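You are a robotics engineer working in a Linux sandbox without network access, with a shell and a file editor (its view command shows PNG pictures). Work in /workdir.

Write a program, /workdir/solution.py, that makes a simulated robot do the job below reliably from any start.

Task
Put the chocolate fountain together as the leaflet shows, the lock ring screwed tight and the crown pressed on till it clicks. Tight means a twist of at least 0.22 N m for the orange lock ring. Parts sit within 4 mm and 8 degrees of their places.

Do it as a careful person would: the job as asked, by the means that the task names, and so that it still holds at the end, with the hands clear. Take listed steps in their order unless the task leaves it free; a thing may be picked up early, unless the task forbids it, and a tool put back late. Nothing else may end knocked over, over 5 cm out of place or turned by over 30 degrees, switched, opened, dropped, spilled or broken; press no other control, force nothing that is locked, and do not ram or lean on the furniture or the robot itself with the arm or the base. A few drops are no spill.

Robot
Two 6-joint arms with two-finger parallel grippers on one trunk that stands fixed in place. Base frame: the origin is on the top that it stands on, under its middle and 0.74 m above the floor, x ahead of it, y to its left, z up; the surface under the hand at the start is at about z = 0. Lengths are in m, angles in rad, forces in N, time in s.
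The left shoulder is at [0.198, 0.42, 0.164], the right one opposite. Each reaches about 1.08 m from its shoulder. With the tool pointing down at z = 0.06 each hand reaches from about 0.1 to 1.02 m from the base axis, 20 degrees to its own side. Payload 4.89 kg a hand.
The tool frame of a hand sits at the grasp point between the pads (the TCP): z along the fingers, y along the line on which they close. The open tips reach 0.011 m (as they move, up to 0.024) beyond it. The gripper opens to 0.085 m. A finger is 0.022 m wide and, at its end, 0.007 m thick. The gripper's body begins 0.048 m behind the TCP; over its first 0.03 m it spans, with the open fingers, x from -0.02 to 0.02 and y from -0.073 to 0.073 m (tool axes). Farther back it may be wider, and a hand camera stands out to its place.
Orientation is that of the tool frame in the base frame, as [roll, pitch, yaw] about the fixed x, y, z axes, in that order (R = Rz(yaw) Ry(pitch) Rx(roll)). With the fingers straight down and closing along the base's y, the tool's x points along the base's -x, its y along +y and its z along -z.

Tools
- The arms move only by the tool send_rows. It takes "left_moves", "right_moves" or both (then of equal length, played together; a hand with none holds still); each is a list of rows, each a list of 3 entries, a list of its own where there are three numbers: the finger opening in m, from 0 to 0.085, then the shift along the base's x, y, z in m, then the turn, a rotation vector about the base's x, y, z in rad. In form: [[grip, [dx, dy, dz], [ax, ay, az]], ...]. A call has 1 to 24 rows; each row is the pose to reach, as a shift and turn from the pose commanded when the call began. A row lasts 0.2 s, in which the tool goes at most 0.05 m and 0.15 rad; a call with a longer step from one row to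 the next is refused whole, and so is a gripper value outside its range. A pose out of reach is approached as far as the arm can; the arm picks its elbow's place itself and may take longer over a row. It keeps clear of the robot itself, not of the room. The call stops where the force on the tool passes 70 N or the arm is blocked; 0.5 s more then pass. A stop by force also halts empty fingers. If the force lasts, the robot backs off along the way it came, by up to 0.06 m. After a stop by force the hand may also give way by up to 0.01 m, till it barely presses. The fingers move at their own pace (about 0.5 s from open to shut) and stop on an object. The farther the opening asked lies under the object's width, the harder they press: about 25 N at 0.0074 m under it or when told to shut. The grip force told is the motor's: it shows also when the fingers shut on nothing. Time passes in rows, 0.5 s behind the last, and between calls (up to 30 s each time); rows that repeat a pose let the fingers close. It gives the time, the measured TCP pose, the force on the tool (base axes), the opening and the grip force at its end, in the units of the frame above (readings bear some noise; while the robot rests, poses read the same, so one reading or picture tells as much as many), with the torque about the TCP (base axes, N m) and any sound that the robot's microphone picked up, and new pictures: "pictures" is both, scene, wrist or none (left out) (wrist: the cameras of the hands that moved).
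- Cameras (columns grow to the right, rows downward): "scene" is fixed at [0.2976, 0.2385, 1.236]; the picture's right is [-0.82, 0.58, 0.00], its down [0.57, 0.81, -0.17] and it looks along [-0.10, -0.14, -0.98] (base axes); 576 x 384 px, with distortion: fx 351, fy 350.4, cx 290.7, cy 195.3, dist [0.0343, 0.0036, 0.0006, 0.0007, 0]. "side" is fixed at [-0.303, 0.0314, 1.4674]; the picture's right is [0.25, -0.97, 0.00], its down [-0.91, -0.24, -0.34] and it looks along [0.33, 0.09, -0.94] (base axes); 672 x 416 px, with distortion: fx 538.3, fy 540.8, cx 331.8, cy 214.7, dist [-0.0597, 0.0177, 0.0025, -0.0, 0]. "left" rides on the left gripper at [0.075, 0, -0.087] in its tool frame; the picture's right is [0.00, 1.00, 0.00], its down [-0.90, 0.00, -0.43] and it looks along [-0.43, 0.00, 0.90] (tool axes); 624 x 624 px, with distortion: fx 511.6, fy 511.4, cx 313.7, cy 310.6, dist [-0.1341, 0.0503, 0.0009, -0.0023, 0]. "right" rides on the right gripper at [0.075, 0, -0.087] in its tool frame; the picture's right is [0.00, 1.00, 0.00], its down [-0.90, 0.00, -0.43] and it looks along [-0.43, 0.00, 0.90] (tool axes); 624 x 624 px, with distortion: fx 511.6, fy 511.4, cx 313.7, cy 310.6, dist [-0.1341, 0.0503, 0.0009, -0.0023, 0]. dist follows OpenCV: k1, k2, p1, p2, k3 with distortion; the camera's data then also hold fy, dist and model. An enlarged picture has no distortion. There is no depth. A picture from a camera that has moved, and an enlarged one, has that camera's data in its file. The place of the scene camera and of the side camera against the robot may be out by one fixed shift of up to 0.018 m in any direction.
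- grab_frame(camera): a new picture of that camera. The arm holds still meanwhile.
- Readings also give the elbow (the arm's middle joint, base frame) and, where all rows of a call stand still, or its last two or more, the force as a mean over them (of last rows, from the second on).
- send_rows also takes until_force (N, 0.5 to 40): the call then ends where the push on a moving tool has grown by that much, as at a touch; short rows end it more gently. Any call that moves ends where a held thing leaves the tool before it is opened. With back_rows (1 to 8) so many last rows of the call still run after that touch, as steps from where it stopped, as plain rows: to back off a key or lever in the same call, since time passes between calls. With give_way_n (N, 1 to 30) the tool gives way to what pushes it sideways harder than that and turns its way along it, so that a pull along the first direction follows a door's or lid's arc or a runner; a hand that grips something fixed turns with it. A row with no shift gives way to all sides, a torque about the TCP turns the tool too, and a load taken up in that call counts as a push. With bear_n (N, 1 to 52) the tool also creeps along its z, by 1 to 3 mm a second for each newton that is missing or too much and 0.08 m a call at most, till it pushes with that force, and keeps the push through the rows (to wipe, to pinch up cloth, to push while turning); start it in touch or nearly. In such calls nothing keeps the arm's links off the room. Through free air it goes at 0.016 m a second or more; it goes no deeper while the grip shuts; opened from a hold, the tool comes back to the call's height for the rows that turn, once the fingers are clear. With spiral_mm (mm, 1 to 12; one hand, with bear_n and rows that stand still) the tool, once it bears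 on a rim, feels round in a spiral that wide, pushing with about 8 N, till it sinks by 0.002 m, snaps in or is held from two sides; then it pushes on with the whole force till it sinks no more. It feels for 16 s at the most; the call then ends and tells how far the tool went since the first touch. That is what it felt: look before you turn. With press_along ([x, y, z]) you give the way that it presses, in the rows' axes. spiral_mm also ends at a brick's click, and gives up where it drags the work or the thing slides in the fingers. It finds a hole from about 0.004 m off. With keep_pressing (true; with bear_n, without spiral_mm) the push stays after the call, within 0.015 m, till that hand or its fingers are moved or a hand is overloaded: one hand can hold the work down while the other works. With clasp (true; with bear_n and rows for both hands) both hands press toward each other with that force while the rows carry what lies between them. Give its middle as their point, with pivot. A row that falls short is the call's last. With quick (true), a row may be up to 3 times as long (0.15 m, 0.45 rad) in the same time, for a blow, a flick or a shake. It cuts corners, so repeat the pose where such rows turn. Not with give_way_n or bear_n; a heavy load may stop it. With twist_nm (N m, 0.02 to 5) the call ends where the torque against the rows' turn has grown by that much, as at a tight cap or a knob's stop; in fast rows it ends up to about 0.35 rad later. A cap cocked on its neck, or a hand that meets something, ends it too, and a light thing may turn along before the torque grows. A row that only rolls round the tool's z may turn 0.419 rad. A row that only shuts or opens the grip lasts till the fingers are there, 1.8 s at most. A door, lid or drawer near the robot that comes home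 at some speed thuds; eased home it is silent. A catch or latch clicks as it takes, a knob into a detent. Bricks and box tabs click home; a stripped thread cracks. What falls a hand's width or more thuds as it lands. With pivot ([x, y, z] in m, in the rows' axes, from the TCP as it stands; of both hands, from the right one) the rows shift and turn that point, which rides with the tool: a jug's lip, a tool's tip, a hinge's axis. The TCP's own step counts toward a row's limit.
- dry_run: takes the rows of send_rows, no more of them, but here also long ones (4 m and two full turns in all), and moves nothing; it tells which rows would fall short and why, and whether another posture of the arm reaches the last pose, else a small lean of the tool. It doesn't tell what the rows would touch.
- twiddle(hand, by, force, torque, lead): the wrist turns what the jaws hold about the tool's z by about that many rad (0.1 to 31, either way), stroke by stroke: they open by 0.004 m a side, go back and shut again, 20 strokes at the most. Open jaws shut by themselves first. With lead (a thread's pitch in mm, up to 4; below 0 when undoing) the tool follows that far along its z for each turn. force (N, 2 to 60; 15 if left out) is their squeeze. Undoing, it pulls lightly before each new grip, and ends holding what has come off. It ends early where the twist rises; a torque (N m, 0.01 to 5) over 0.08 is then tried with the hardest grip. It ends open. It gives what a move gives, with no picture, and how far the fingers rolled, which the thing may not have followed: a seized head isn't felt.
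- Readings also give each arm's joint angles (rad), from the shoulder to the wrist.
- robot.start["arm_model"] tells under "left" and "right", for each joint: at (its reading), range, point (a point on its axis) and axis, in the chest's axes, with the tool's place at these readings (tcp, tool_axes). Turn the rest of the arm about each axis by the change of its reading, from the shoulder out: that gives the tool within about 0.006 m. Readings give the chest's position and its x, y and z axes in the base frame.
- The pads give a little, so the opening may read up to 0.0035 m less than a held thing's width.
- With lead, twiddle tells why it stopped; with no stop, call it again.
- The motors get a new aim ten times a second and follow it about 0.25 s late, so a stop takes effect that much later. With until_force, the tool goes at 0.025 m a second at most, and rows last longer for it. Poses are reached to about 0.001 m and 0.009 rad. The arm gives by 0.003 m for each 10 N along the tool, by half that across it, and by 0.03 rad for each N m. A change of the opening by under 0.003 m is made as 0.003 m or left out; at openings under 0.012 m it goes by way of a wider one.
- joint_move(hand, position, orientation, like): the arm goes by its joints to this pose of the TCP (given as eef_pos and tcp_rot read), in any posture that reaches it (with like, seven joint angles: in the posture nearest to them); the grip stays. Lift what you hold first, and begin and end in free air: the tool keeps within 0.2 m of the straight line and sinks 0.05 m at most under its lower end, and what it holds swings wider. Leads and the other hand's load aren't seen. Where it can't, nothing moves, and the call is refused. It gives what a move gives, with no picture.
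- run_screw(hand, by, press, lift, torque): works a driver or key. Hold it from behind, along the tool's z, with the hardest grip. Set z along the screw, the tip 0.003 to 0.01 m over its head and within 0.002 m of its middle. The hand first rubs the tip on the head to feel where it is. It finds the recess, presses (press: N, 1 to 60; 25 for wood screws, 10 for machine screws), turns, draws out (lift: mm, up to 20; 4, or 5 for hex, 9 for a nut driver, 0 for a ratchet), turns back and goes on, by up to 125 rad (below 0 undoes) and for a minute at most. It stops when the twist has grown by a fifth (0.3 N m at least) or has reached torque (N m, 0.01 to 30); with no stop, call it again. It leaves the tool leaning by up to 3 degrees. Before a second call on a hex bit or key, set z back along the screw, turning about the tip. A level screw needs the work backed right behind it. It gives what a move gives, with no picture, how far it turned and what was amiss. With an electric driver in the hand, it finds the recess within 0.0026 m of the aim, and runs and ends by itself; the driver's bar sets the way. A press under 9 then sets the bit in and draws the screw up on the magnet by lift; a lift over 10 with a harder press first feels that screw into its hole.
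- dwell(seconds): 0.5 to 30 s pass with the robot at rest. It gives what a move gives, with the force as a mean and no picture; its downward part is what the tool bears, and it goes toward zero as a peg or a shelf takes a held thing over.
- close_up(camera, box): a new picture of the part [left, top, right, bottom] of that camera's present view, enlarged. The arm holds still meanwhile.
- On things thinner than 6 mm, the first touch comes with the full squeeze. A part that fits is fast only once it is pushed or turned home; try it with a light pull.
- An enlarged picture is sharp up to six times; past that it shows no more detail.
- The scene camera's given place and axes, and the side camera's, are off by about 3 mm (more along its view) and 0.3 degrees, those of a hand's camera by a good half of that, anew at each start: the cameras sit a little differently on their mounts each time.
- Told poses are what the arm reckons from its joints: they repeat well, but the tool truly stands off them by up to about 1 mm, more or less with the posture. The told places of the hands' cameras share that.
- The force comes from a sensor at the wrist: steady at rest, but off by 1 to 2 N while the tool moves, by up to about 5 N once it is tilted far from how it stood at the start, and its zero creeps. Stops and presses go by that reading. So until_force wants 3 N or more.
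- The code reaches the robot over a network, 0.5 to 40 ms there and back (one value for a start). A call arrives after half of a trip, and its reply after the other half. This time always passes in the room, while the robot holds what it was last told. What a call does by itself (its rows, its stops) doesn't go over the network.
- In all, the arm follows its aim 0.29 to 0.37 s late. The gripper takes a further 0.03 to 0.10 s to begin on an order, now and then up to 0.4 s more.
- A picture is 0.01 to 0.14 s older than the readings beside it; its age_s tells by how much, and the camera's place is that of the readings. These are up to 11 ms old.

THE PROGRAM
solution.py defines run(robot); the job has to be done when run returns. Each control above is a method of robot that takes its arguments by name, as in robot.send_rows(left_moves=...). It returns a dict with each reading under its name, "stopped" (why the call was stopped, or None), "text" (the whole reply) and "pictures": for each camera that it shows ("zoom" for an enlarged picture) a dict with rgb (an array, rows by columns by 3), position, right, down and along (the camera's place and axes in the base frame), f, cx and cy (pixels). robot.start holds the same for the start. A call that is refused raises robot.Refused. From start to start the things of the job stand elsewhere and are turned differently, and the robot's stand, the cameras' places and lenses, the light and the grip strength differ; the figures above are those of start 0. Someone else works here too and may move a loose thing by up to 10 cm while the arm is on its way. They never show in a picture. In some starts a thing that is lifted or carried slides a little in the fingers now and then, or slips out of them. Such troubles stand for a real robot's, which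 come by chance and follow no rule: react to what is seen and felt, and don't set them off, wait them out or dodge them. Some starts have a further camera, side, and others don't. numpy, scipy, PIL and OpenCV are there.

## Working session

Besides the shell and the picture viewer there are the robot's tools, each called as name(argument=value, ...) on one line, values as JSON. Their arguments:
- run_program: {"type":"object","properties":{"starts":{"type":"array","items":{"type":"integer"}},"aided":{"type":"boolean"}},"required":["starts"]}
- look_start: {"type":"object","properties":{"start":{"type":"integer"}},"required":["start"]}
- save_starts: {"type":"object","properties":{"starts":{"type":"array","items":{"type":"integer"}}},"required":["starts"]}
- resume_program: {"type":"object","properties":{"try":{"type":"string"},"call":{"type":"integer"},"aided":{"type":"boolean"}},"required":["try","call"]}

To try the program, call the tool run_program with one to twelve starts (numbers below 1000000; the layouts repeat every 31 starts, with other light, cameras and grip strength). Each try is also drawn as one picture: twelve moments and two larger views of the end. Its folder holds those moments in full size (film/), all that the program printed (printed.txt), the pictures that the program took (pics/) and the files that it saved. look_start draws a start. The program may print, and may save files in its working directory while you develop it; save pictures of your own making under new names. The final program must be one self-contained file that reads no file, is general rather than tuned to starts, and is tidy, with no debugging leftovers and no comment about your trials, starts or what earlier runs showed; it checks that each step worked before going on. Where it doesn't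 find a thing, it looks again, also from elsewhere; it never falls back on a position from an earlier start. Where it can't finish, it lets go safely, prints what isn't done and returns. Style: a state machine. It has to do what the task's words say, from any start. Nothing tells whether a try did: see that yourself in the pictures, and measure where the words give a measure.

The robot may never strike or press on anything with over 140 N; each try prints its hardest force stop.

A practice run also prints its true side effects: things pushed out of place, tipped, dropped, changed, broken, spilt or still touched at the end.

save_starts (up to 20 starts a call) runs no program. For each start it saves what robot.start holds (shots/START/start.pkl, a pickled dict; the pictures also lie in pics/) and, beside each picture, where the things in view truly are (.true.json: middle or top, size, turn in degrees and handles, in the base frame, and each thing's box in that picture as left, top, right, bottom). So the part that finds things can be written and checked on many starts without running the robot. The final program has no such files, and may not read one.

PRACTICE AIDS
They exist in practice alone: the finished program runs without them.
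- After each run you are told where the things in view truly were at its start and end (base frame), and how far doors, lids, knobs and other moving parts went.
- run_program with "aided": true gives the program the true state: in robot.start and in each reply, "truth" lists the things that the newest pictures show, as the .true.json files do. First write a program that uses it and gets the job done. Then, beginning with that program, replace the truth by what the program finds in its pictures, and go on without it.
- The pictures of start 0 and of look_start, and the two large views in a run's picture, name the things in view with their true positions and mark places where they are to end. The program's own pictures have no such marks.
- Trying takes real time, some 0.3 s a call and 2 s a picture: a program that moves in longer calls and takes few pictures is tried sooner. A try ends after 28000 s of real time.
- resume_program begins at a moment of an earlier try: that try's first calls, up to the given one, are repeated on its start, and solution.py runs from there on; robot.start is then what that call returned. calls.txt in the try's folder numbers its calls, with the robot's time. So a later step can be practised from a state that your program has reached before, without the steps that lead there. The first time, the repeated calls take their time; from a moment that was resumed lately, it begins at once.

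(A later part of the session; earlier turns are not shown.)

```bash
cd /workdir && cat src/80_assembly.py
```

```text
# ------------------------------------------------------------------------------------------- the state machine

THREAD_START = 0.083        # the lock ring's foot rests here before it is screwed down
THREAD_PITCH_MM = 3.0
TIGHT = (0.35, 0.28)        # N m, well over the twist that the task asks for; the second if the fingers slip


class Assembly:
    """The job. Each state is a method that does one step, checks it and returns the next state."""

    SETBACKS = 10           # so many are put up with for each part

    def __init__(self, robot):
        self.robot = robot
        self.shop = Workplace(robot)
        self.part, self.arm, self.plan = BASIN, self.shop.arms[0], None
        self.setbacks, self.jams = Counter(), Counter()
        self.last_seen = None               # the pose in which the part was seen or held last
        self.secured = False                # whether the part has been screwed tight or has clicked
        self.auger_lean = np.zeros(3)       # how far the top of the fitted auger stands off the axis

    def run(self):
        state = self.survey
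        while state is not None:
            state = self.attempt(state)
            if state is not None and self.setbacks[self.part] > self.SETBACKS:
                state = self.give_up()

    def attempt(self, state):
        try:
            return state()
        except (Setback, self.robot.Refused) as setback:
            self.note(setback)
            return self.recover

    def note(self, setback):
        print(f"{self.part.name}: {setback}")
        self.setbacks[self.part] += 1

    # Finding and taking a part

    def survey(self):
        self.shop.park_both()
        Search(self.shop).run(self.shop.table.work_area, least=4)
        return self.choose

    def choose(self):
        shop = self.shop
        if len(shop.fitted) == len(LEAFLET_ORDER):
            return self.finish
        self.part = LEAFLET_ORDER[len(shop.fitted)]
        if self.part not in shop.places or BASE not in shop.places:
            return self.survey
        self.plan = next_plan(shop)
        self.part = self.plan.grip.part
        self.take_over(self.plan.arm)
        return self.approach

    def take_over(self, arm):
        self.shop.park(self.shop.other(arm))
        self.arm = arm
        if not arm.calibrated:
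            calibrate(self.shop, arm)

    def approach(self):
        """Go over the part and measure where it is now."""
        self.arm.grip = self.plan.grip.opening
        self.shop.travel(self.arm, [self.plan.tool.raised(HOVER)])
        self.measure_part(tolerance=0.014)
        return self.reach

    def measure_part(self, tolerance):
        """Look at the part below the hand and aim the grip anew."""
        shop, part, plan = self.shop, self.part, self.plan
        before = self.last_seen = shop.places.pop(part)
        view = shop.look(self.arm)
        match = measure_fitted(shop, view, part) if shop.on_fountain(before) else view.locate_resting(part, before)
        if not match.confirms:
            raise Setback("it is not where it was")
        shop.places[part] = match.pose
        aim = plan.tool
        plan.tool = min(plan.grip.tool_poses(match.pose), key=aim.angle_to)
        if length(plan.tool.p - aim.p) > tolerance:
            raise Setback("it has moved")

    def reach(self):
        """Lower the open fingers round the part, and see that it is still there."""
        arm, plan = self.arm, self.plan
        arm.move([plan.tool.raised(0.06), plan.tool.raised(0.032)], 0.5)
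        arm.descend(plan.tool, 0.025, 5)
        self.measure_part(tolerance=0.004)
        return self.grasp

    def grasp(self):
        shop, arm, part, plan = self.shop, self.arm, self.part, self.plan
        arm.set_grip(0.0)
        if abs(arm.opening - plan.grip.width) > min(0.004, 0.15 * plan.grip.width):
            raise Setback(f"the fingers shut to {arm.opening / MM:.0f} mm")
        place = self.last_seen = shop.places.pop(part)
        meant = plan.grip.hold.pose
        missed = arm.pose.inward(plan.tool.outward(meant.p)) - meant.p
        arm.hold = replace(plan.grip.hold, pose=meant.shifted([1, 0, 1] * missed))
        way_up = [arm.pose.shifted(shift) for shift in Chooser(shop, part).lift(place)]
        arm.move(way_up[:1], 0.2)
        arm.move(way_up[1:], 0.5)
        return self.carry if plan.spot is None else self.set_down

    def check_hold(self):
        """See that the part is still in the hand and, unless the fingers hide it, how it sits there."""
        arm = self.arm
        if not arm.grips(self.plan.grip.width):
            raise Setback("it is not in the hand")
        match = measure_hold(arm)
        if match.edges > 0.4:
            arm.hold.pose = arm.pose.relate(match.pose)

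    def let_go(self, top):
        """Open the fingers and rise till they are clear above a height."""
        arm = self.arm
        arm.set_grip(self.plan.grip.opening)
        arm.hold = None
        arm.rise(max(0.06, top + 0.05 - arm.pose.p[2]), 0.4)

    def set_down(self):
        """Put the part on a free spot, to take it anew from there."""
        shop, arm, part, spot = self.shop, self.arm, self.part, self.plan.spot
        poses, costs = Chooser(shop, part).put_costs(arm, arm.hold, spot)
        planned = np.array([pose.angle_to(self.plan.put) < 0.13 for pose in poses])
        shop.travel(arm, [pose.raised(HOVER) for pose in arm.handiest(poses, costs - 2 * planned)])
        shop.look(arm)
        self.check_hold()
        high, near, down = (arm.hold.tool_for(spot + height * UP, arm.yaw) for height in (0.04, 0.008, -0.003))
        arm.move([high], 0.4)
        if not arm.feel(near, 0.02, 5):
            arm.feel(down, 0.006, 3)
        shop.places[part] = Pose(flat(arm.held_pose.p)) if arm.held_pose.stands else arm.held_pose
        self.let_go(part.solid.height)
        return self.choose

    # Fitting it

    def carry(self):
        """Bring the part over the fountain, to where the camera sees most of the fountain past it."""
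        shop, arm, part = self.shop, self.arm, self.part
        poses, costs = Chooser(shop, part).put_costs(arm, arm.hold)
        rise = part.mouth + 0.02 - part.seat - arm.hold.shortfall()
        solid, place = stacked(shop.fitted).solid, shop.places[BASE]
        for pose in arm.handiest(poses, costs)[:8]:
            above = pose.raised(rise)
            points = place.outward(solid.outline(place.inward(above.carry(arm.mount).p), 16)[0])
            ahead = np.cross(pose.R[:, 1], UP)
            stands = [above.shifted(way * ahead + side * pose.R[:, 1] + lift * UP)
                      for way in np.arange(-0.1, 0.125, 0.01) for side in (0, -0.04, 0.04) for lift in (0, 0.03)]
            shares = shop.visible_shares(arm, stands, points, np.exp((points[:, 2] - solid.height) / 0.04))
            merits = shares + (shares > 0) - [2 * length(stand.p - above.p) for stand in stands]
            path = shop.path(arm, stands[merits.argmax()])
            if path:
                arm.move(path)
                return self.align
        raise Setback("there is no way to the fountain")

    def align(self):
        """Measure both the part in the hand and the fountain in one picture, so that its errors cancel."""
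        view = self.shop.look(self.arm)
        self.check_hold()
        sight_fountain(self.shop, view, self.shop.fitted)
        return self.insert

    def insert(self):
        """Lower the part along the fountain's axis till it sits."""
        shop, arm, part = self.shop, self.arm, self.part
        yaw, axis = arm.yaw, shop.places[BASE].p
        seat = (THREAD_START if part is RING else part.seat) + arm.hold.shortfall()
        entry = axis + self.auger_lean * (part is COLUMN)

        def at(height, over):
            return arm.hold.tool_for(over + height * UP, yaw)

        arm.move([at(max(arm.held_pose.p[2], part.mouth + 0.012), entry), at(part.mouth + 0.008, entry)], 0.3)
        arm.sounds = ""
        way = [at(part.mouth - 0.012, entry), at(part.mouth - 0.04, axis)] if part is COLUMN else []
        stuck = any(arm.feel(pose, 0.02, 5) for pose in way + [at(seat + 0.005, axis)])
        slack = {RING: 0.004, CROWN: 0.006}.get(part, 0.009)
        if stuck and self.jams[part] and arm.held_pose.p[2] > seat + slack:
            arm.stand(3, bear_n=8, spiral_mm=4, press_along=[0, 0, -1])
            axis = flat(arm.held_pose.p)
            stuck = arm.held_pose.p[2] > seat + 0.006 and arm.feel(at(seat + 0.005, axis), 0.02, 5)
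        if not stuck:
            arm.feel(at(seat - (3 if part is CROWN else 1.2) * MM, axis), 0.006, 12 if part is CROWN else 4)
        short = arm.held_pose.p[2] - seat
        if short > slack:
            self.jams[part] += 1
            raise Setback(f"it stuck {short / MM:.0f} mm above its seat")
        self.secured = part is CROWN and "snap" in arm.sounds
        self.last_seen = arm.held_pose
        self.let_go(max(part.mouth, seat + part.solid.height))
        return self.inspect

    def upright_over_fountain(self, height, opening):
        """Bring a hand that points straight down over the fountain: the one with more room to turn there."""
        shop = self.shop
        poses = [Pose(shop.places[BASE].p + height * UP, tool_axes(yaw)) for yaw in YAWS]
        shop.choose_berths()
        room = {}
        for arm in shop.arms:
            planner = shop.planner(arm, [BASE], opening=opening, other_parked=True)
            joints = arm.kinematics.solve_poses(poses)
            room[arm] = np.where(planner.barred(arm.joints, joints), -1.0, np.minimum(planner.clearance(joints), 0.01))
        self.take_over(max(shop.arms, key=lambda arm: np.maximum(room[arm], -0.03).mean() + 0.002 * (arm is self.arm)))
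        arm = self.arm
        arm.grip = opening
        wrist = np.abs(arm.kinematics.solve_poses(poses)[:, 5])
        shop.travel(arm, [poses[i].raised(0.06) for i in np.argsort(wrist) if room[arm][i] > 0])

    def turn_ring(self, way, torque):
        """Screw the lock ring down (way 1) or up (way -1). Tells why the turning ended."""
        shop = self.shop
        grip = Grip.standing(RING, 0.0)
        self.upright_over_fountain(THREAD_START + grip.tool.p[2], grip.opening)
        arm = self.arm
        ring = measure_fitted(shop, shop.look(arm), RING)
        if not ring.confirms:
            raise Setback("it is not on the neck")
        tool = Pose(shop.places[BASE].p + (ring.pose.p[2] + grip.tool.p[2]) * UP, tool_axes(arm.yaw))
        arm.move([tool.raised(0.02)], 0.4)
        arm.descend(tool, 0.02, 6)
        arm.reply = self.robot.twiddle(hand=arm.name, by=20 * way, force=25, torque=torque, lead=THREAD_PITCH_MM * way)
        stopped = arm.reply["stopped"] or "no stop was felt"
        self.let_go(RING.mouth)
        return stopped

    def tighten(self):
        stopped = self.turn_ring(1, TIGHT[self.jams["thread"] > 1])
        self.secured = "rose to the torque asked for" in stopped
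        if not self.secured:
            self.jams["thread"] += 1
            raise Setback(f"it is not tight: {stopped}")
        return self.inspect

    def loosen(self):
        """Back off a ring that has gone tight above its seat, to start it anew."""
        self.note("it is tight above its seat")
        self.turn_ring(-1, 2 * TIGHT[0])
        self.secured = False
        return self.inspect

    def press(self):
        """Push the crown home with the fingertips on its rim."""
        opening = 2 * (CROWN.solid.radius - 4.5 * MM)
        height = CROWN.seat + CROWN.solid.height + fingertip(opening)
        self.upright_over_fountain(height, opening)
        arm = self.arm
        sight_fountain(self.shop, self.shop.look(arm), LEAFLET_ORDER)
        tool = Pose(self.shop.places[BASE].p + height * UP, tool_axes(arm.yaw))
        arm.move([tool.raised(0.015)], 0.3)
        pushed_home = arm.feel(tool.raised(-0.02), 0.008, 35)
        arm.move([tool.raised(0.06)], 0.4)
        self.secured = "snap" in arm.sounds or pushed_home
        if not self.secured:
            raise Setback("it was not under the fingertips")
        return self.inspect

    def inspect(self):
        """See from the side whether the part sits in its place."""
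        shop, part = self.shop, self.part
        astray = None
        for view in side_views(shop, self.arm, part):
            match = measure_fitted(shop, view, part)
            if not match.confirms:
                continue
            rise = match.pose.p[2] - part.seat
            if part is RING and not self.secured and match.pose.p[2] < THREAD_START + 0.003:
                return self.tighten
            if part is CROWN and not self.secured and match.pose.lean < 0.2:
                return self.press
            if abs(rise) < 0.0035 and match.pose.lean < (0.125 if part is AUGER else 0.08):
                print(f"{part.name}: fitted, {rise / MM:+.1f} mm and {np.degrees(match.pose.lean):.1f} degrees off its seat")
                if part is AUGER:
                    self.auger_lean = flat(match.pose.axis) * part.solid.height
                shop.fitted.append(part)
                self.secured, self.last_seen = False, None
                return self.choose
            astray = match.pose
        if astray is None:
            self.note("it is not on the fountain")
            return self.search
        if part is RING and self.secured:
            return self.loosen
        shop.places[part], self.secured = astray, False
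        raise Setback("it does not sit in its place")

    # Setbacks and endings

    def search(self):
        """Look for a part that is missing, first round where it was last."""
        table = self.shop.table
        near = length(table.points - flat(self.last_seen.p)) < 0.14 + self.part.solid.radius
        Search(self.shop).run(near + 0.02 * table.work_area, least=1)
        return self.choose

    def recover(self):
        """Get the hand clear after a setback, and pick the job up again."""
        shop, arm, part = self.shop, self.arm, self.part
        if arm.hold is not None and arm.grips(self.plan.grip.width):
            arm.rise(max(part.mouth + 0.02 - arm.held_pose.p[2], 0.01), 0.3)
            return self.carry if self.plan.spot is None else self.set_down
        if arm.hold is not None:
            self.last_seen, arm.hold = arm.held_pose, None
            shop.fallen.add(part)
        if self.plan is not None:
            arm.set_grip(max(arm.grip, self.plan.grip.opening))
        if arm.pose.p[2] < 0.3:
            arm.rise(HOVER, 0.4)
        if part in shop.places or BASE not in shop.places or self.last_seen is None:
            return self.choose
        return self.inspect if length(flat(self.last_seen.p - shop.places[BASE].p)) < 0.11 else self.search

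    def finish(self):
        shop = self.shop
        whole = any(sight_fountain(shop, view, shop.fitted) for view in side_views(shop, self.arm, MEDIUM_TIER))
        shop.park_both()
        print("The fountain is put together." if whole else "All parts are on, but the fountain does not look as it should.")

    def give_up(self):
        """Put down what is held, get the hands clear, and tell what is not done."""
        for step in (self.recover, self.put_back, self.put_down_here, self.shop.park_both):
            self.attempt(step)
        left = [part.name for part in LEAFLET_ORDER if part not in self.shop.fitted]
        print("Not done: " + (", ".join(left) or "the last look at the fountain"))

    def put_back(self):
        if self.arm.hold is not None:
            origin, spots = self.last_seen, Chooser(self.shop, self.part).free_spots(self.part.solid.radius)
            stood_loose = origin.stands and not self.shop.on_fountain(origin)
            self.plan.spot = origin.p if stood_loose or not len(spots) else spots[0]
            self.set_down()

    def put_down_here(self):
        arm = self.arm
        if arm.hold is not None:
            arm.feel(arm.pose.raised(-arm.held_pose.p[2]), 0.02, 4)
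            self.let_go(arm.held_pose.p[2] + self.part.solid.height)


def run(robot):
    Assembly(robot).run()
```

```bash
cd /workdir && for s in 1 13; do echo "--- $s"; grep -nE "^(==|PRINT|   places|   fit#.*auger|FAULT|   FAULT)" runs/026_start$s/log.txt | cut -c1-330 | grep -n -i -B3 -A8 "no arm can" | head -40; done
```

```text
--- 1
21-113:== inspect lock ring t=267.1 call=71 cpu=53 
22-118:PRINT lock ring: fitted, -0.8 mm and 0.4 degrees off its seat
23-119:== choose lock ring t=270.7 call=73 cpu=54 
24:120:PRINT auger: no arm can bring it to the fountain from where it was seen
25-121:== recover auger t=270.7 call=73 cpu=60 
26-124:== choose auger t=280.0 call=75 cpu=60 
27-125:== survey auger t=280.0 call=75 cpu=60 
28-135:   places {'medium tier': [364, -345, 0], 'large tier': [210, -120, 0], 'column': [256, -236, 0], 'base': [238, 97, 0], 'crown': [78, 236, 0], 'small tier': [64, -277, 0], 'auger': [479, -61, 6]} leaflet (array([0.55, 0.15, 0.  ]), array([ 1.  , -0.07])) bounds [[-1.0, -0.77], [0.78, 0.79]]
29-136:== choose auger t=307.4 call=84 cpu=69 
30-138:== approach auger t=314.1 call=85 cpu=70 left tilt 0 gap 0.012 at [ 0.479 -0.061  0.163] spot None
31-141:   fit#22 locate_resting auger e=0.78 c=0.85 d=0.39 p=[479.1 -61.2   6. ] moved=[-0.3 -0.5  0. ] lean=0.6 true_err [-0.5  0.4 -0.7] tilt 0
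32-142:== reach auger t=318.4 call=87 cpu=71 
--- 13
21-106:== inspect lock ring t=262.6 call=66 cpu=57 
22-111:PRINT lock ring: fitted, -0.3 mm and 0.6 degrees off its seat
23-112:== choose lock ring t=265.9 call=68 cpu=57 
24:113:PRINT auger: no arm can bring it to the fountain from where it was seen
25-114:== recover auger t=265.9 call=68 cpu=61 
26-117:== choose auger t=273.4 call=70 cpu=61 
27-118:== survey auger t=273.4 call=70 cpu=61 
28-130:   fit#20 locate_resting auger e=0.72 c=0.85 d=0.43 p=[540.1  21.4   6. ] moved=[-1.3 -2.8  0. ] lean=0.0 true_err [ 0.1 -1.6 -0.7] tilt 0
29-131:   places {'large tier': [228, -102, 0], 'medium tier': [494, -270, 0], 'small tier': [144, -266, 0], 'column': [279, 305, 0], 'base': [299, 128, 0], 'crown': [473, 204, 0], 'auger': [540, 21, 6]} leaflet (array([0.6 , 0.02, 0.  ]), array([1., 0.])) bounds [[-1.0, -0.73], [0.83, 0.84]]
30-132:== choose auger t=307.8 call=81 cpu=70 
31-135:== approach auger t=316.7 call=83 cpu=72 left tilt 9 gap 0.012 at [0.538 0.025 0.165] spot None
32-138:   fit#21 locate_resting auger e=0.88 c=0.80 d=0.30 p=[540.6  23.6   6. ] moved=[0.6 2.2 0. ] lean=0.0 true_err [ 0.6  0.6 -0.7] tilt 0
--
40-162:   fit#24 locate_resting auger e=0.57 c=0.98 d=0.38 p=[312.4  48.1   7.9] moved=[-0.4 -1.4 -0. ] lean=90.0 true_err [-0.4 -0.2 -0.1] tilt 90
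41-163:   places {'large tier': [228, -102, 0], 'medium tier': [494, -270, 0], 'small tier': [144, -266, 0], 'column': [279, 305, 0], 'base': [299, 128, 0], 'crown': [473, 204, 0], 'auger': [463, 49, 8]} leaflet (array([0.6 , 0.02, 0.  ]), array([1., 0.])) bounds [[-1.0, -0.73], [0.83, 0.84]]
42-164:== choose auger t=353.6 call=101 cpu=76 
43:165:PRINT auger: no arm can bring it to the fountain from where it was seen
44-166:== recover auger t=353.6 call=101 cpu=81 
45-169:== search auger t=362.8 call=103 cpu=81 
46-174:   fit#25 locate_resting auger e=0.82 c=0.92 d=0.33 p=[463.2  49.5   7.9] moved=[ 0.5 -0.8 -0. ] lean=90.0 true_err [-0.1  0.5 -0.1] tilt 90
47-175:   fit#26 locate_resting auger e=0.56 c=0.98 d=0.37 p=[312.4  48.5   7.9] moved=[ 0.3 -0.9 -0. ] lean=90.0 true_err [-0.3  0.3 -0.1] tilt 90
48-176:   places {'large tier': [228, -102, 0], 'medium tier': [494, -270, 0], 'small tier': [144, -266, 0], 'column': [279, 305, 0], 'base': [299, 128, 0], 'crown': [473, 204, 0], 'auger': [463, 49, 8]} leaflet (array([0.6 , 0.02, 0.  ]), array([1., 0.])) bounds [[-1.0, -0.73], [0.83, 0.84]]
49-177:== choose auger t=372.9 call=107 cpu=85 
50:178:PRINT auger: no arm can bring it to the fountain from where it was seen
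51-179:== recover auger t=372.9 call=107 cpu=90 
52-182:== search auger t=381.4 call=109 cpu=90 
53-187:   fit#27 locate_resting auger e=0.62 c=0.87 d=0.40 p=[312.6  48.1   7.9] moved=[ 1.3 -1.8 -0. ] lean=90.0 true_err [-0.2 -0.  -0.1] tilt 90
54-188:   fit#28 locate_resting auger e=0.80 c=0.85 d=0.33 p=[463.2  48.9   7.9] moved=[ 1.4 -1.  -0. ] lean=90.0 true_err [-0.1 -0.1 -0.1] tilt 90
55-189:   places {'large tier': [228, -102, 0], 'medium tier': [494, -270, 0], 'small tier': [144, -266, 0], 'column': [279, 305, 0], 'base': [299, 128, 0], 'crown': [473, 204, 0], 'auger': [463, 49, 8]} leaflet (array([0.6 , 0.02, 0.  ]), array([1., 0.])) bounds [[-1.0, -0.73], [0.83, 0.84]]
56-190:== choose auger t=390.9 call=113 cpu=92 
57:191:PRINT auger: no arm can bring it to the fountain from where it was seen
58-192:== recover auger t=390.9 call=113 cpu=97 
59-195:== search auger t=399.2 call=115 cpu=97 
60-200:   fit#29 locate_resting auger e=0.83 c=0.93 d=0.32 p=[463.   49.1   7.9] moved=[-0.5 -1.3 -0. ] lean=90.0 true_err [-0.3  0.2 -0.1] tilt 90
61-201:   fit#30 locate_resting auger e=0.54 c=0.98 d=0.37 p=[312.3  48.2   7.9] moved=[-0.7 -1.7 -0. ] lean=90.0 true_err [-0.4 -0.  -0.1] tilt 90
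62-202:   places {'large tier': [228, -102, 0], 'medium tier': [494, -270, 0], 'small tier': [144, -266, 0], 'column': [279, 305, 0], 'base': [299, 128, 0], 'crown': [473, 204, 0], 'auger': [463, 49, 8]} leaflet (array([0.6 , 0.02, 0.  ]), array([1., 0.])) bounds [[-1.0, -0.73], [0.83, 0.84]]
63-203:== choose auger t=408.9 call=119 cpu=100 
64:204:PRINT auger: no arm can bring it to the fountain from where it was seen
65-205:== recover auger t=408.9 call=119 cpu=105 
66-208:== search auger t=417.4 call=121 cpu=105 
```

```bash
cd /workdir && cat t_c.py t_plan.py dev.py dev_fault.py
```

```text
from t_plan import *
def tilt(R): 
    z=R[:,2];y=R[:,1];h=np.cross(y,UP);return np.degrees(np.arctan2(z@h,-z[2])).round()
def one(job):
    k,name,seed=job;part=P[name];rng=np.random.default_rng([k,seed])
    w=shop_for(k)
    for a in w.arms+w.arms[:1]: w.choose_berths();w.park(a)
    w=w.foreseen(part);p0=flat(w.places.pop(part).p);r=part.solid.radius
    for _ in range(500):
        a=rng.uniform(0,6.3);pose=part.solid.lying(np.array([np.cos(a),np.sin(a),0])).shifted(p0+flat(rng.normal(size=3))*(.06 if part.solid.slender else .03))
        pts=pose.outward(np.linspace(0,part.solid.height,8)[:,None]*UP)
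        posts=np.vstack([w.posts(),[[.06,.42,.08,0],[.06,-.42,.08,0],[0,0,.06,0]]])
        if (length(posts[:,None,:2]-pts[:,:2])-posts[:,2:3]).min()>r+.002 and w.table.at(w.table.bare,pts).all(): break
    else: return
    w.places[part]=pose;line=f'{k} {seed} {part.name} {part.solid.middle(pose)[:2].round(3)} h{np.degrees(a):.0f} gaps {((length(posts[:,None,:2]-pts[:,:2])-posts[:,2:3]).min(axis=0)[[0,3,7]]-r).round(3)} leaflet {w.leaflet.inward(pts)[[0,3,7],0].round(3)}';t0=time.time()
    for step in range(5):
        try: plan=next_plan(w)
        except Setback: line+=' NONE';break
        line+=f' | {plan.arm.name[0]} {tilt(plan.tool.R)}>{tilt(plan.put.R)} {plan.spot if plan.spot is None else plan.spot[:2].round(2)}'
        if plan.spot is None: break
        w.places[part]=plan.put.carry(plan.grip.hold.pose)
    if 'NONE' in line or os.environ.get('V'): print(line,f'{time.time()-t0:.0f}s',flush=True)
if __name__=='__main__':
    Pool(2).map(one,[(k,sys.argv[1],int(sys.argv[2])) for k in [int(a) for a in sys.argv[3:]] or range(31)],1)
"""plans for every part of every layout, from the truth; argv: [m<seed>] layouts  (m: the target is moved 4-10 cm before it is taken)"""
from dev import *;load('60')
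import fake
from multiprocessing import Pool
P={p.name:p for p in LEAFLET_ORDER}
A=pickle.load(open('allT.pkl','rb'))
def shop_for(k):
    T=A[k];f=fake.Fake(k,Kinematics);w=Workplace(f);w.table.bare[:]=True
    for n,t in T.items():
        if n in NAMES:
            p=P[NAMES[n]];c=np.array([*t['centre'][:2],0])
            w.places[p]=Pose(c+t['foot_top_z'][0]*UP) if not t['tilt'] else p.solid.lying(np.array([.44,-.9,0])).shifted(c)
    if k==17:w.places[RING]=Pose(np.array([.129,.564,0]))
    l=T['leaflet'];R=turn(np.radians(l['yaw']+90)*UP);w.leaflet=Pose(np.array([*l['centre'][:2],0])-R@[.0965,0,0],R)
    for n in ('drying block','milk pan','leaflet'):
        if n not in T: continue
        t=T[n];q=Pose(np.array([*t['centre'][:2],0]),turn(np.radians(t['yaw'])*UP)).inward(w.table.points)
        w.table.bare&=~((abs(q[...,0])<t['size'][0]/2)&(abs(q[...,1])<t['size'][1]/2))
    w.bounds=np.array([[-1,-.75],[.78,.84]])
    return w
def displace(w,part,rng):
    if part is AUGER or w.places[part].p[2]>0.003 or w.places[part].lean>1: return
    for _ in range(100):
        a=rng.uniform(0,6.3);p=w.places[part].p+rng.uniform(.04,.1)*np.array([np.cos(a),np.sin(a),0]);r=part.solid.radius
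        posts=np.vstack([w.posts([part]),[[.06,.42,.08,0],[.06,-.42,.08,0],[0,0,.06,0]]])
        if (length(posts[:,:2]-p[:2])-posts[:,2]).min()>r+.015 and p[0]>0 and -.55<p[1]<.7 and w.table.at(w.table.bare,p+(r+.015)*circle(12)).all():
            w.places[part]=Pose(p);return
def one(job):
    k,seed=job
    w=shop_for(k);line=f'{k:2d}';t0=time.time();rng=np.random.default_rng([k,seed or 0]);moved=set()
    for a in w.arms+w.arms[:1]: w.choose_berths();w.park(a)
    while len(w.fitted)<9:
        turn_of=LEAFLET_ORDER[len(w.fitted)]
        if os.environ.get('PUT') and turn_of not in moved and turn_of.name[:3]==os.environ['PUT'].split()[0]: w.places[turn_of]=Pose(np.array([*map(float,os.environ['PUT'].split()[1:]),0]));moved.add(turn_of)
        if seed and turn_of not in moved: displace(w,turn_of,rng);moved.add(turn_of)
        try: plan=next_plan(w)
        except Setback as e: line+=f' | {turn_of.name[:3]} NONE {w.places[turn_of].p[:2].round(3)}';w.places.pop(turn_of);w.fitted.append(turn_of);continue
        part=plan.grip.part;c=Chooser(w,part)
        a=plan.arm;a.calibrated=True;w.park(w.other(a));a.set_grip(plan.grip.opening);w.travel(a,[plan.tool.raised(HOVER)])
        cost=c.take_costs(a,plan.grip,w.places[part])[1].min();a.move([plan.tool.shifted(c.lift(w.places[part])[-1])]);del w.places[part];a.hold=plan.grip.hold
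        poses,costs=c.put_costs(a,a.hold,plan.spot);o=np.argsort(costs);up=HOVER if plan.spot is not None else part.mouth+.02-poses[0].carry(a.hold.pose).p[2]
        a.set_grip(plan.grip.width);w.travel(a,[poses[i].raised(up) for i in o if costs[i]<9]);a.hold=None
        tilt=np.degrees(np.arctan2(plan.grip.tool.axis[0],-plan.grip.tool.axis[2]))
        b=np.degrees(w.berths[w.other(a)][0])
        line+=f' | {part.name[:3]} {a.name[0]}{tilt:+3.0f}'+(f' {cost:.1f}/{costs.min():.1f}' if cost+costs.min()>.9 else '')+(f' b{b:.0f}' if abs(b+50)>1 else '')+('' if plan.spot is None else f' via {plan.spot[:2].round(2)}')
        if plan.spot is None: w.fitted.append(part)
        else: w.places[part]=Pose(plan.spot)
    if not seed or 'NONE' in line or 'via' in line or os.environ.get('V'): print(line,f'{time.time()-t0:.0f}s',seed or '',flush=True)
def safe(job):
    try: one(job)
    except Exception as e:
        import traceback;print(job,'EXC',traceback.format_exc()[-400:])
if __name__=='__main__':
    seeds=[int(a[1:]) for a in sys.argv[1:] if a[0]=='m'] or [None]
    Pool(2).map(safe,[(k,s) for s in seeds for k in [int(a) for a in sys.argv[1:] if a[0]!='m'] or range(31)],1)
"""dev helpers: load the sources"""
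import glob,pickle,sys,time,os
def load(upto="99"):
    g=sys._getframe(1).f_globals
    for f in sorted(glob.glob('/workdir/src/*.py')):
        if os.path.basename(f)[:2]<=upto: exec(compile(open(f).read(),f,'exec'),g)
NAMES={'fountain base':'base','fountain basin':'basin','orange lock ring':'lock ring','white auger':'auger','fountain column':'column','large tier':'large tier','medium tier':'medium tier','small tier':'small tier','purple crown':'crown'}


# ======== fault injection (dev only)
_FA = {}
def _once(key):
    if key in _FA.get('todo', ()): _FA['todo'].remove(key); _print('INJECT', key, 'call', _R[0].n); return True
_grasp = Assembly.grasp
def _grasp2(self):
    nxt = _grasp(self); arm, part, rng = self.arm, self.part, _FA['rng']
    if _once('drop ' + part.name):
        shop = self.shop; here = arm.held_pose.p; ch = Chooser(shop, part)
        spots = ch.free_spots(0.05); spot = spots[np.argmin(length(spots - flat(here)))]
        lo, hi = {AUGER: (0.1, 0.3), COLUMN: (0.1, 0.4), CROWN: (0.8, 1.2), RING: (0.9, 1.2)}.get(part, (0, 0.1))
        goals = []
        for _ in range(200):
            tool = arm.hold.tool_for(np.zeros(3), rng.uniform(0, 6.3)); R = turn(rng.choice([-1, 1]) * rng.uniform(lo, hi) * tool.R[:, 1])
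            goals.append(Pose(spot + rng.uniform(.06, .14) * UP, R).carry(tool))
        goals = [g for g, c in zip(goals, shop.planner(arm).clearance_of(goals)) if c > 0.01][:10]
        try: shop.travel(arm, goals)
        except Setback: _print('no way to drop'); return nxt
        arm.set_grip(self.plan.grip.opening); arm.stand(3); arm.set_grip(0)
        raise Setback('injected slip')
    return nxt
_grasp2.__name__ = 'grasp'; Assembly.grasp = _grasp2
_feel = Arm.feel
def _feel2(self, pose, speed, force):
    if force == 12 and _once('no click'): return True
    return _feel(self, pose, speed, force)
Arm.feel = _feel2
_insert = Assembly.insert
def _insert2(self):
    if _once('off ' + self.part.name):
        self.shop.places[BASE] = self.shop.places[BASE].shifted(3.5 * MM * circle(7)[_FA['rng'].integers(7)])
    return _insert(self)
_insert2.__name__ = 'insert'; Assembly.insert = _insert2
_inspect = Assembly.inspect
def _inspect2(self):
    part = self.part; nxt = _inspect(self)
    if part in self.shop.fitted:
        if part is RING and _once('loosen'): self.shop.fitted.pop(); self.secured = True; self.last_seen = self.shop.places[BASE]; return self.loosen
        if _once('astray ' + part.name):
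            self.shop.fitted.pop(); self.shop.places[part] = self.last_seen = self.shop.places[BASE].raised(part.seat); raise Setback('injected astray')
    return nxt
_inspect2.__name__ = 'inspect'; Assembly.inspect = _inspect2
_run2 = run
def run(robot):
    _FA['rng'] = rng = np.random.default_rng(int(robot.start['pictures']['left']['rgb'].sum()))
    _FA['todo'] = FAULTS(rng); _print(_FA['todo']); _run2(robot)
```

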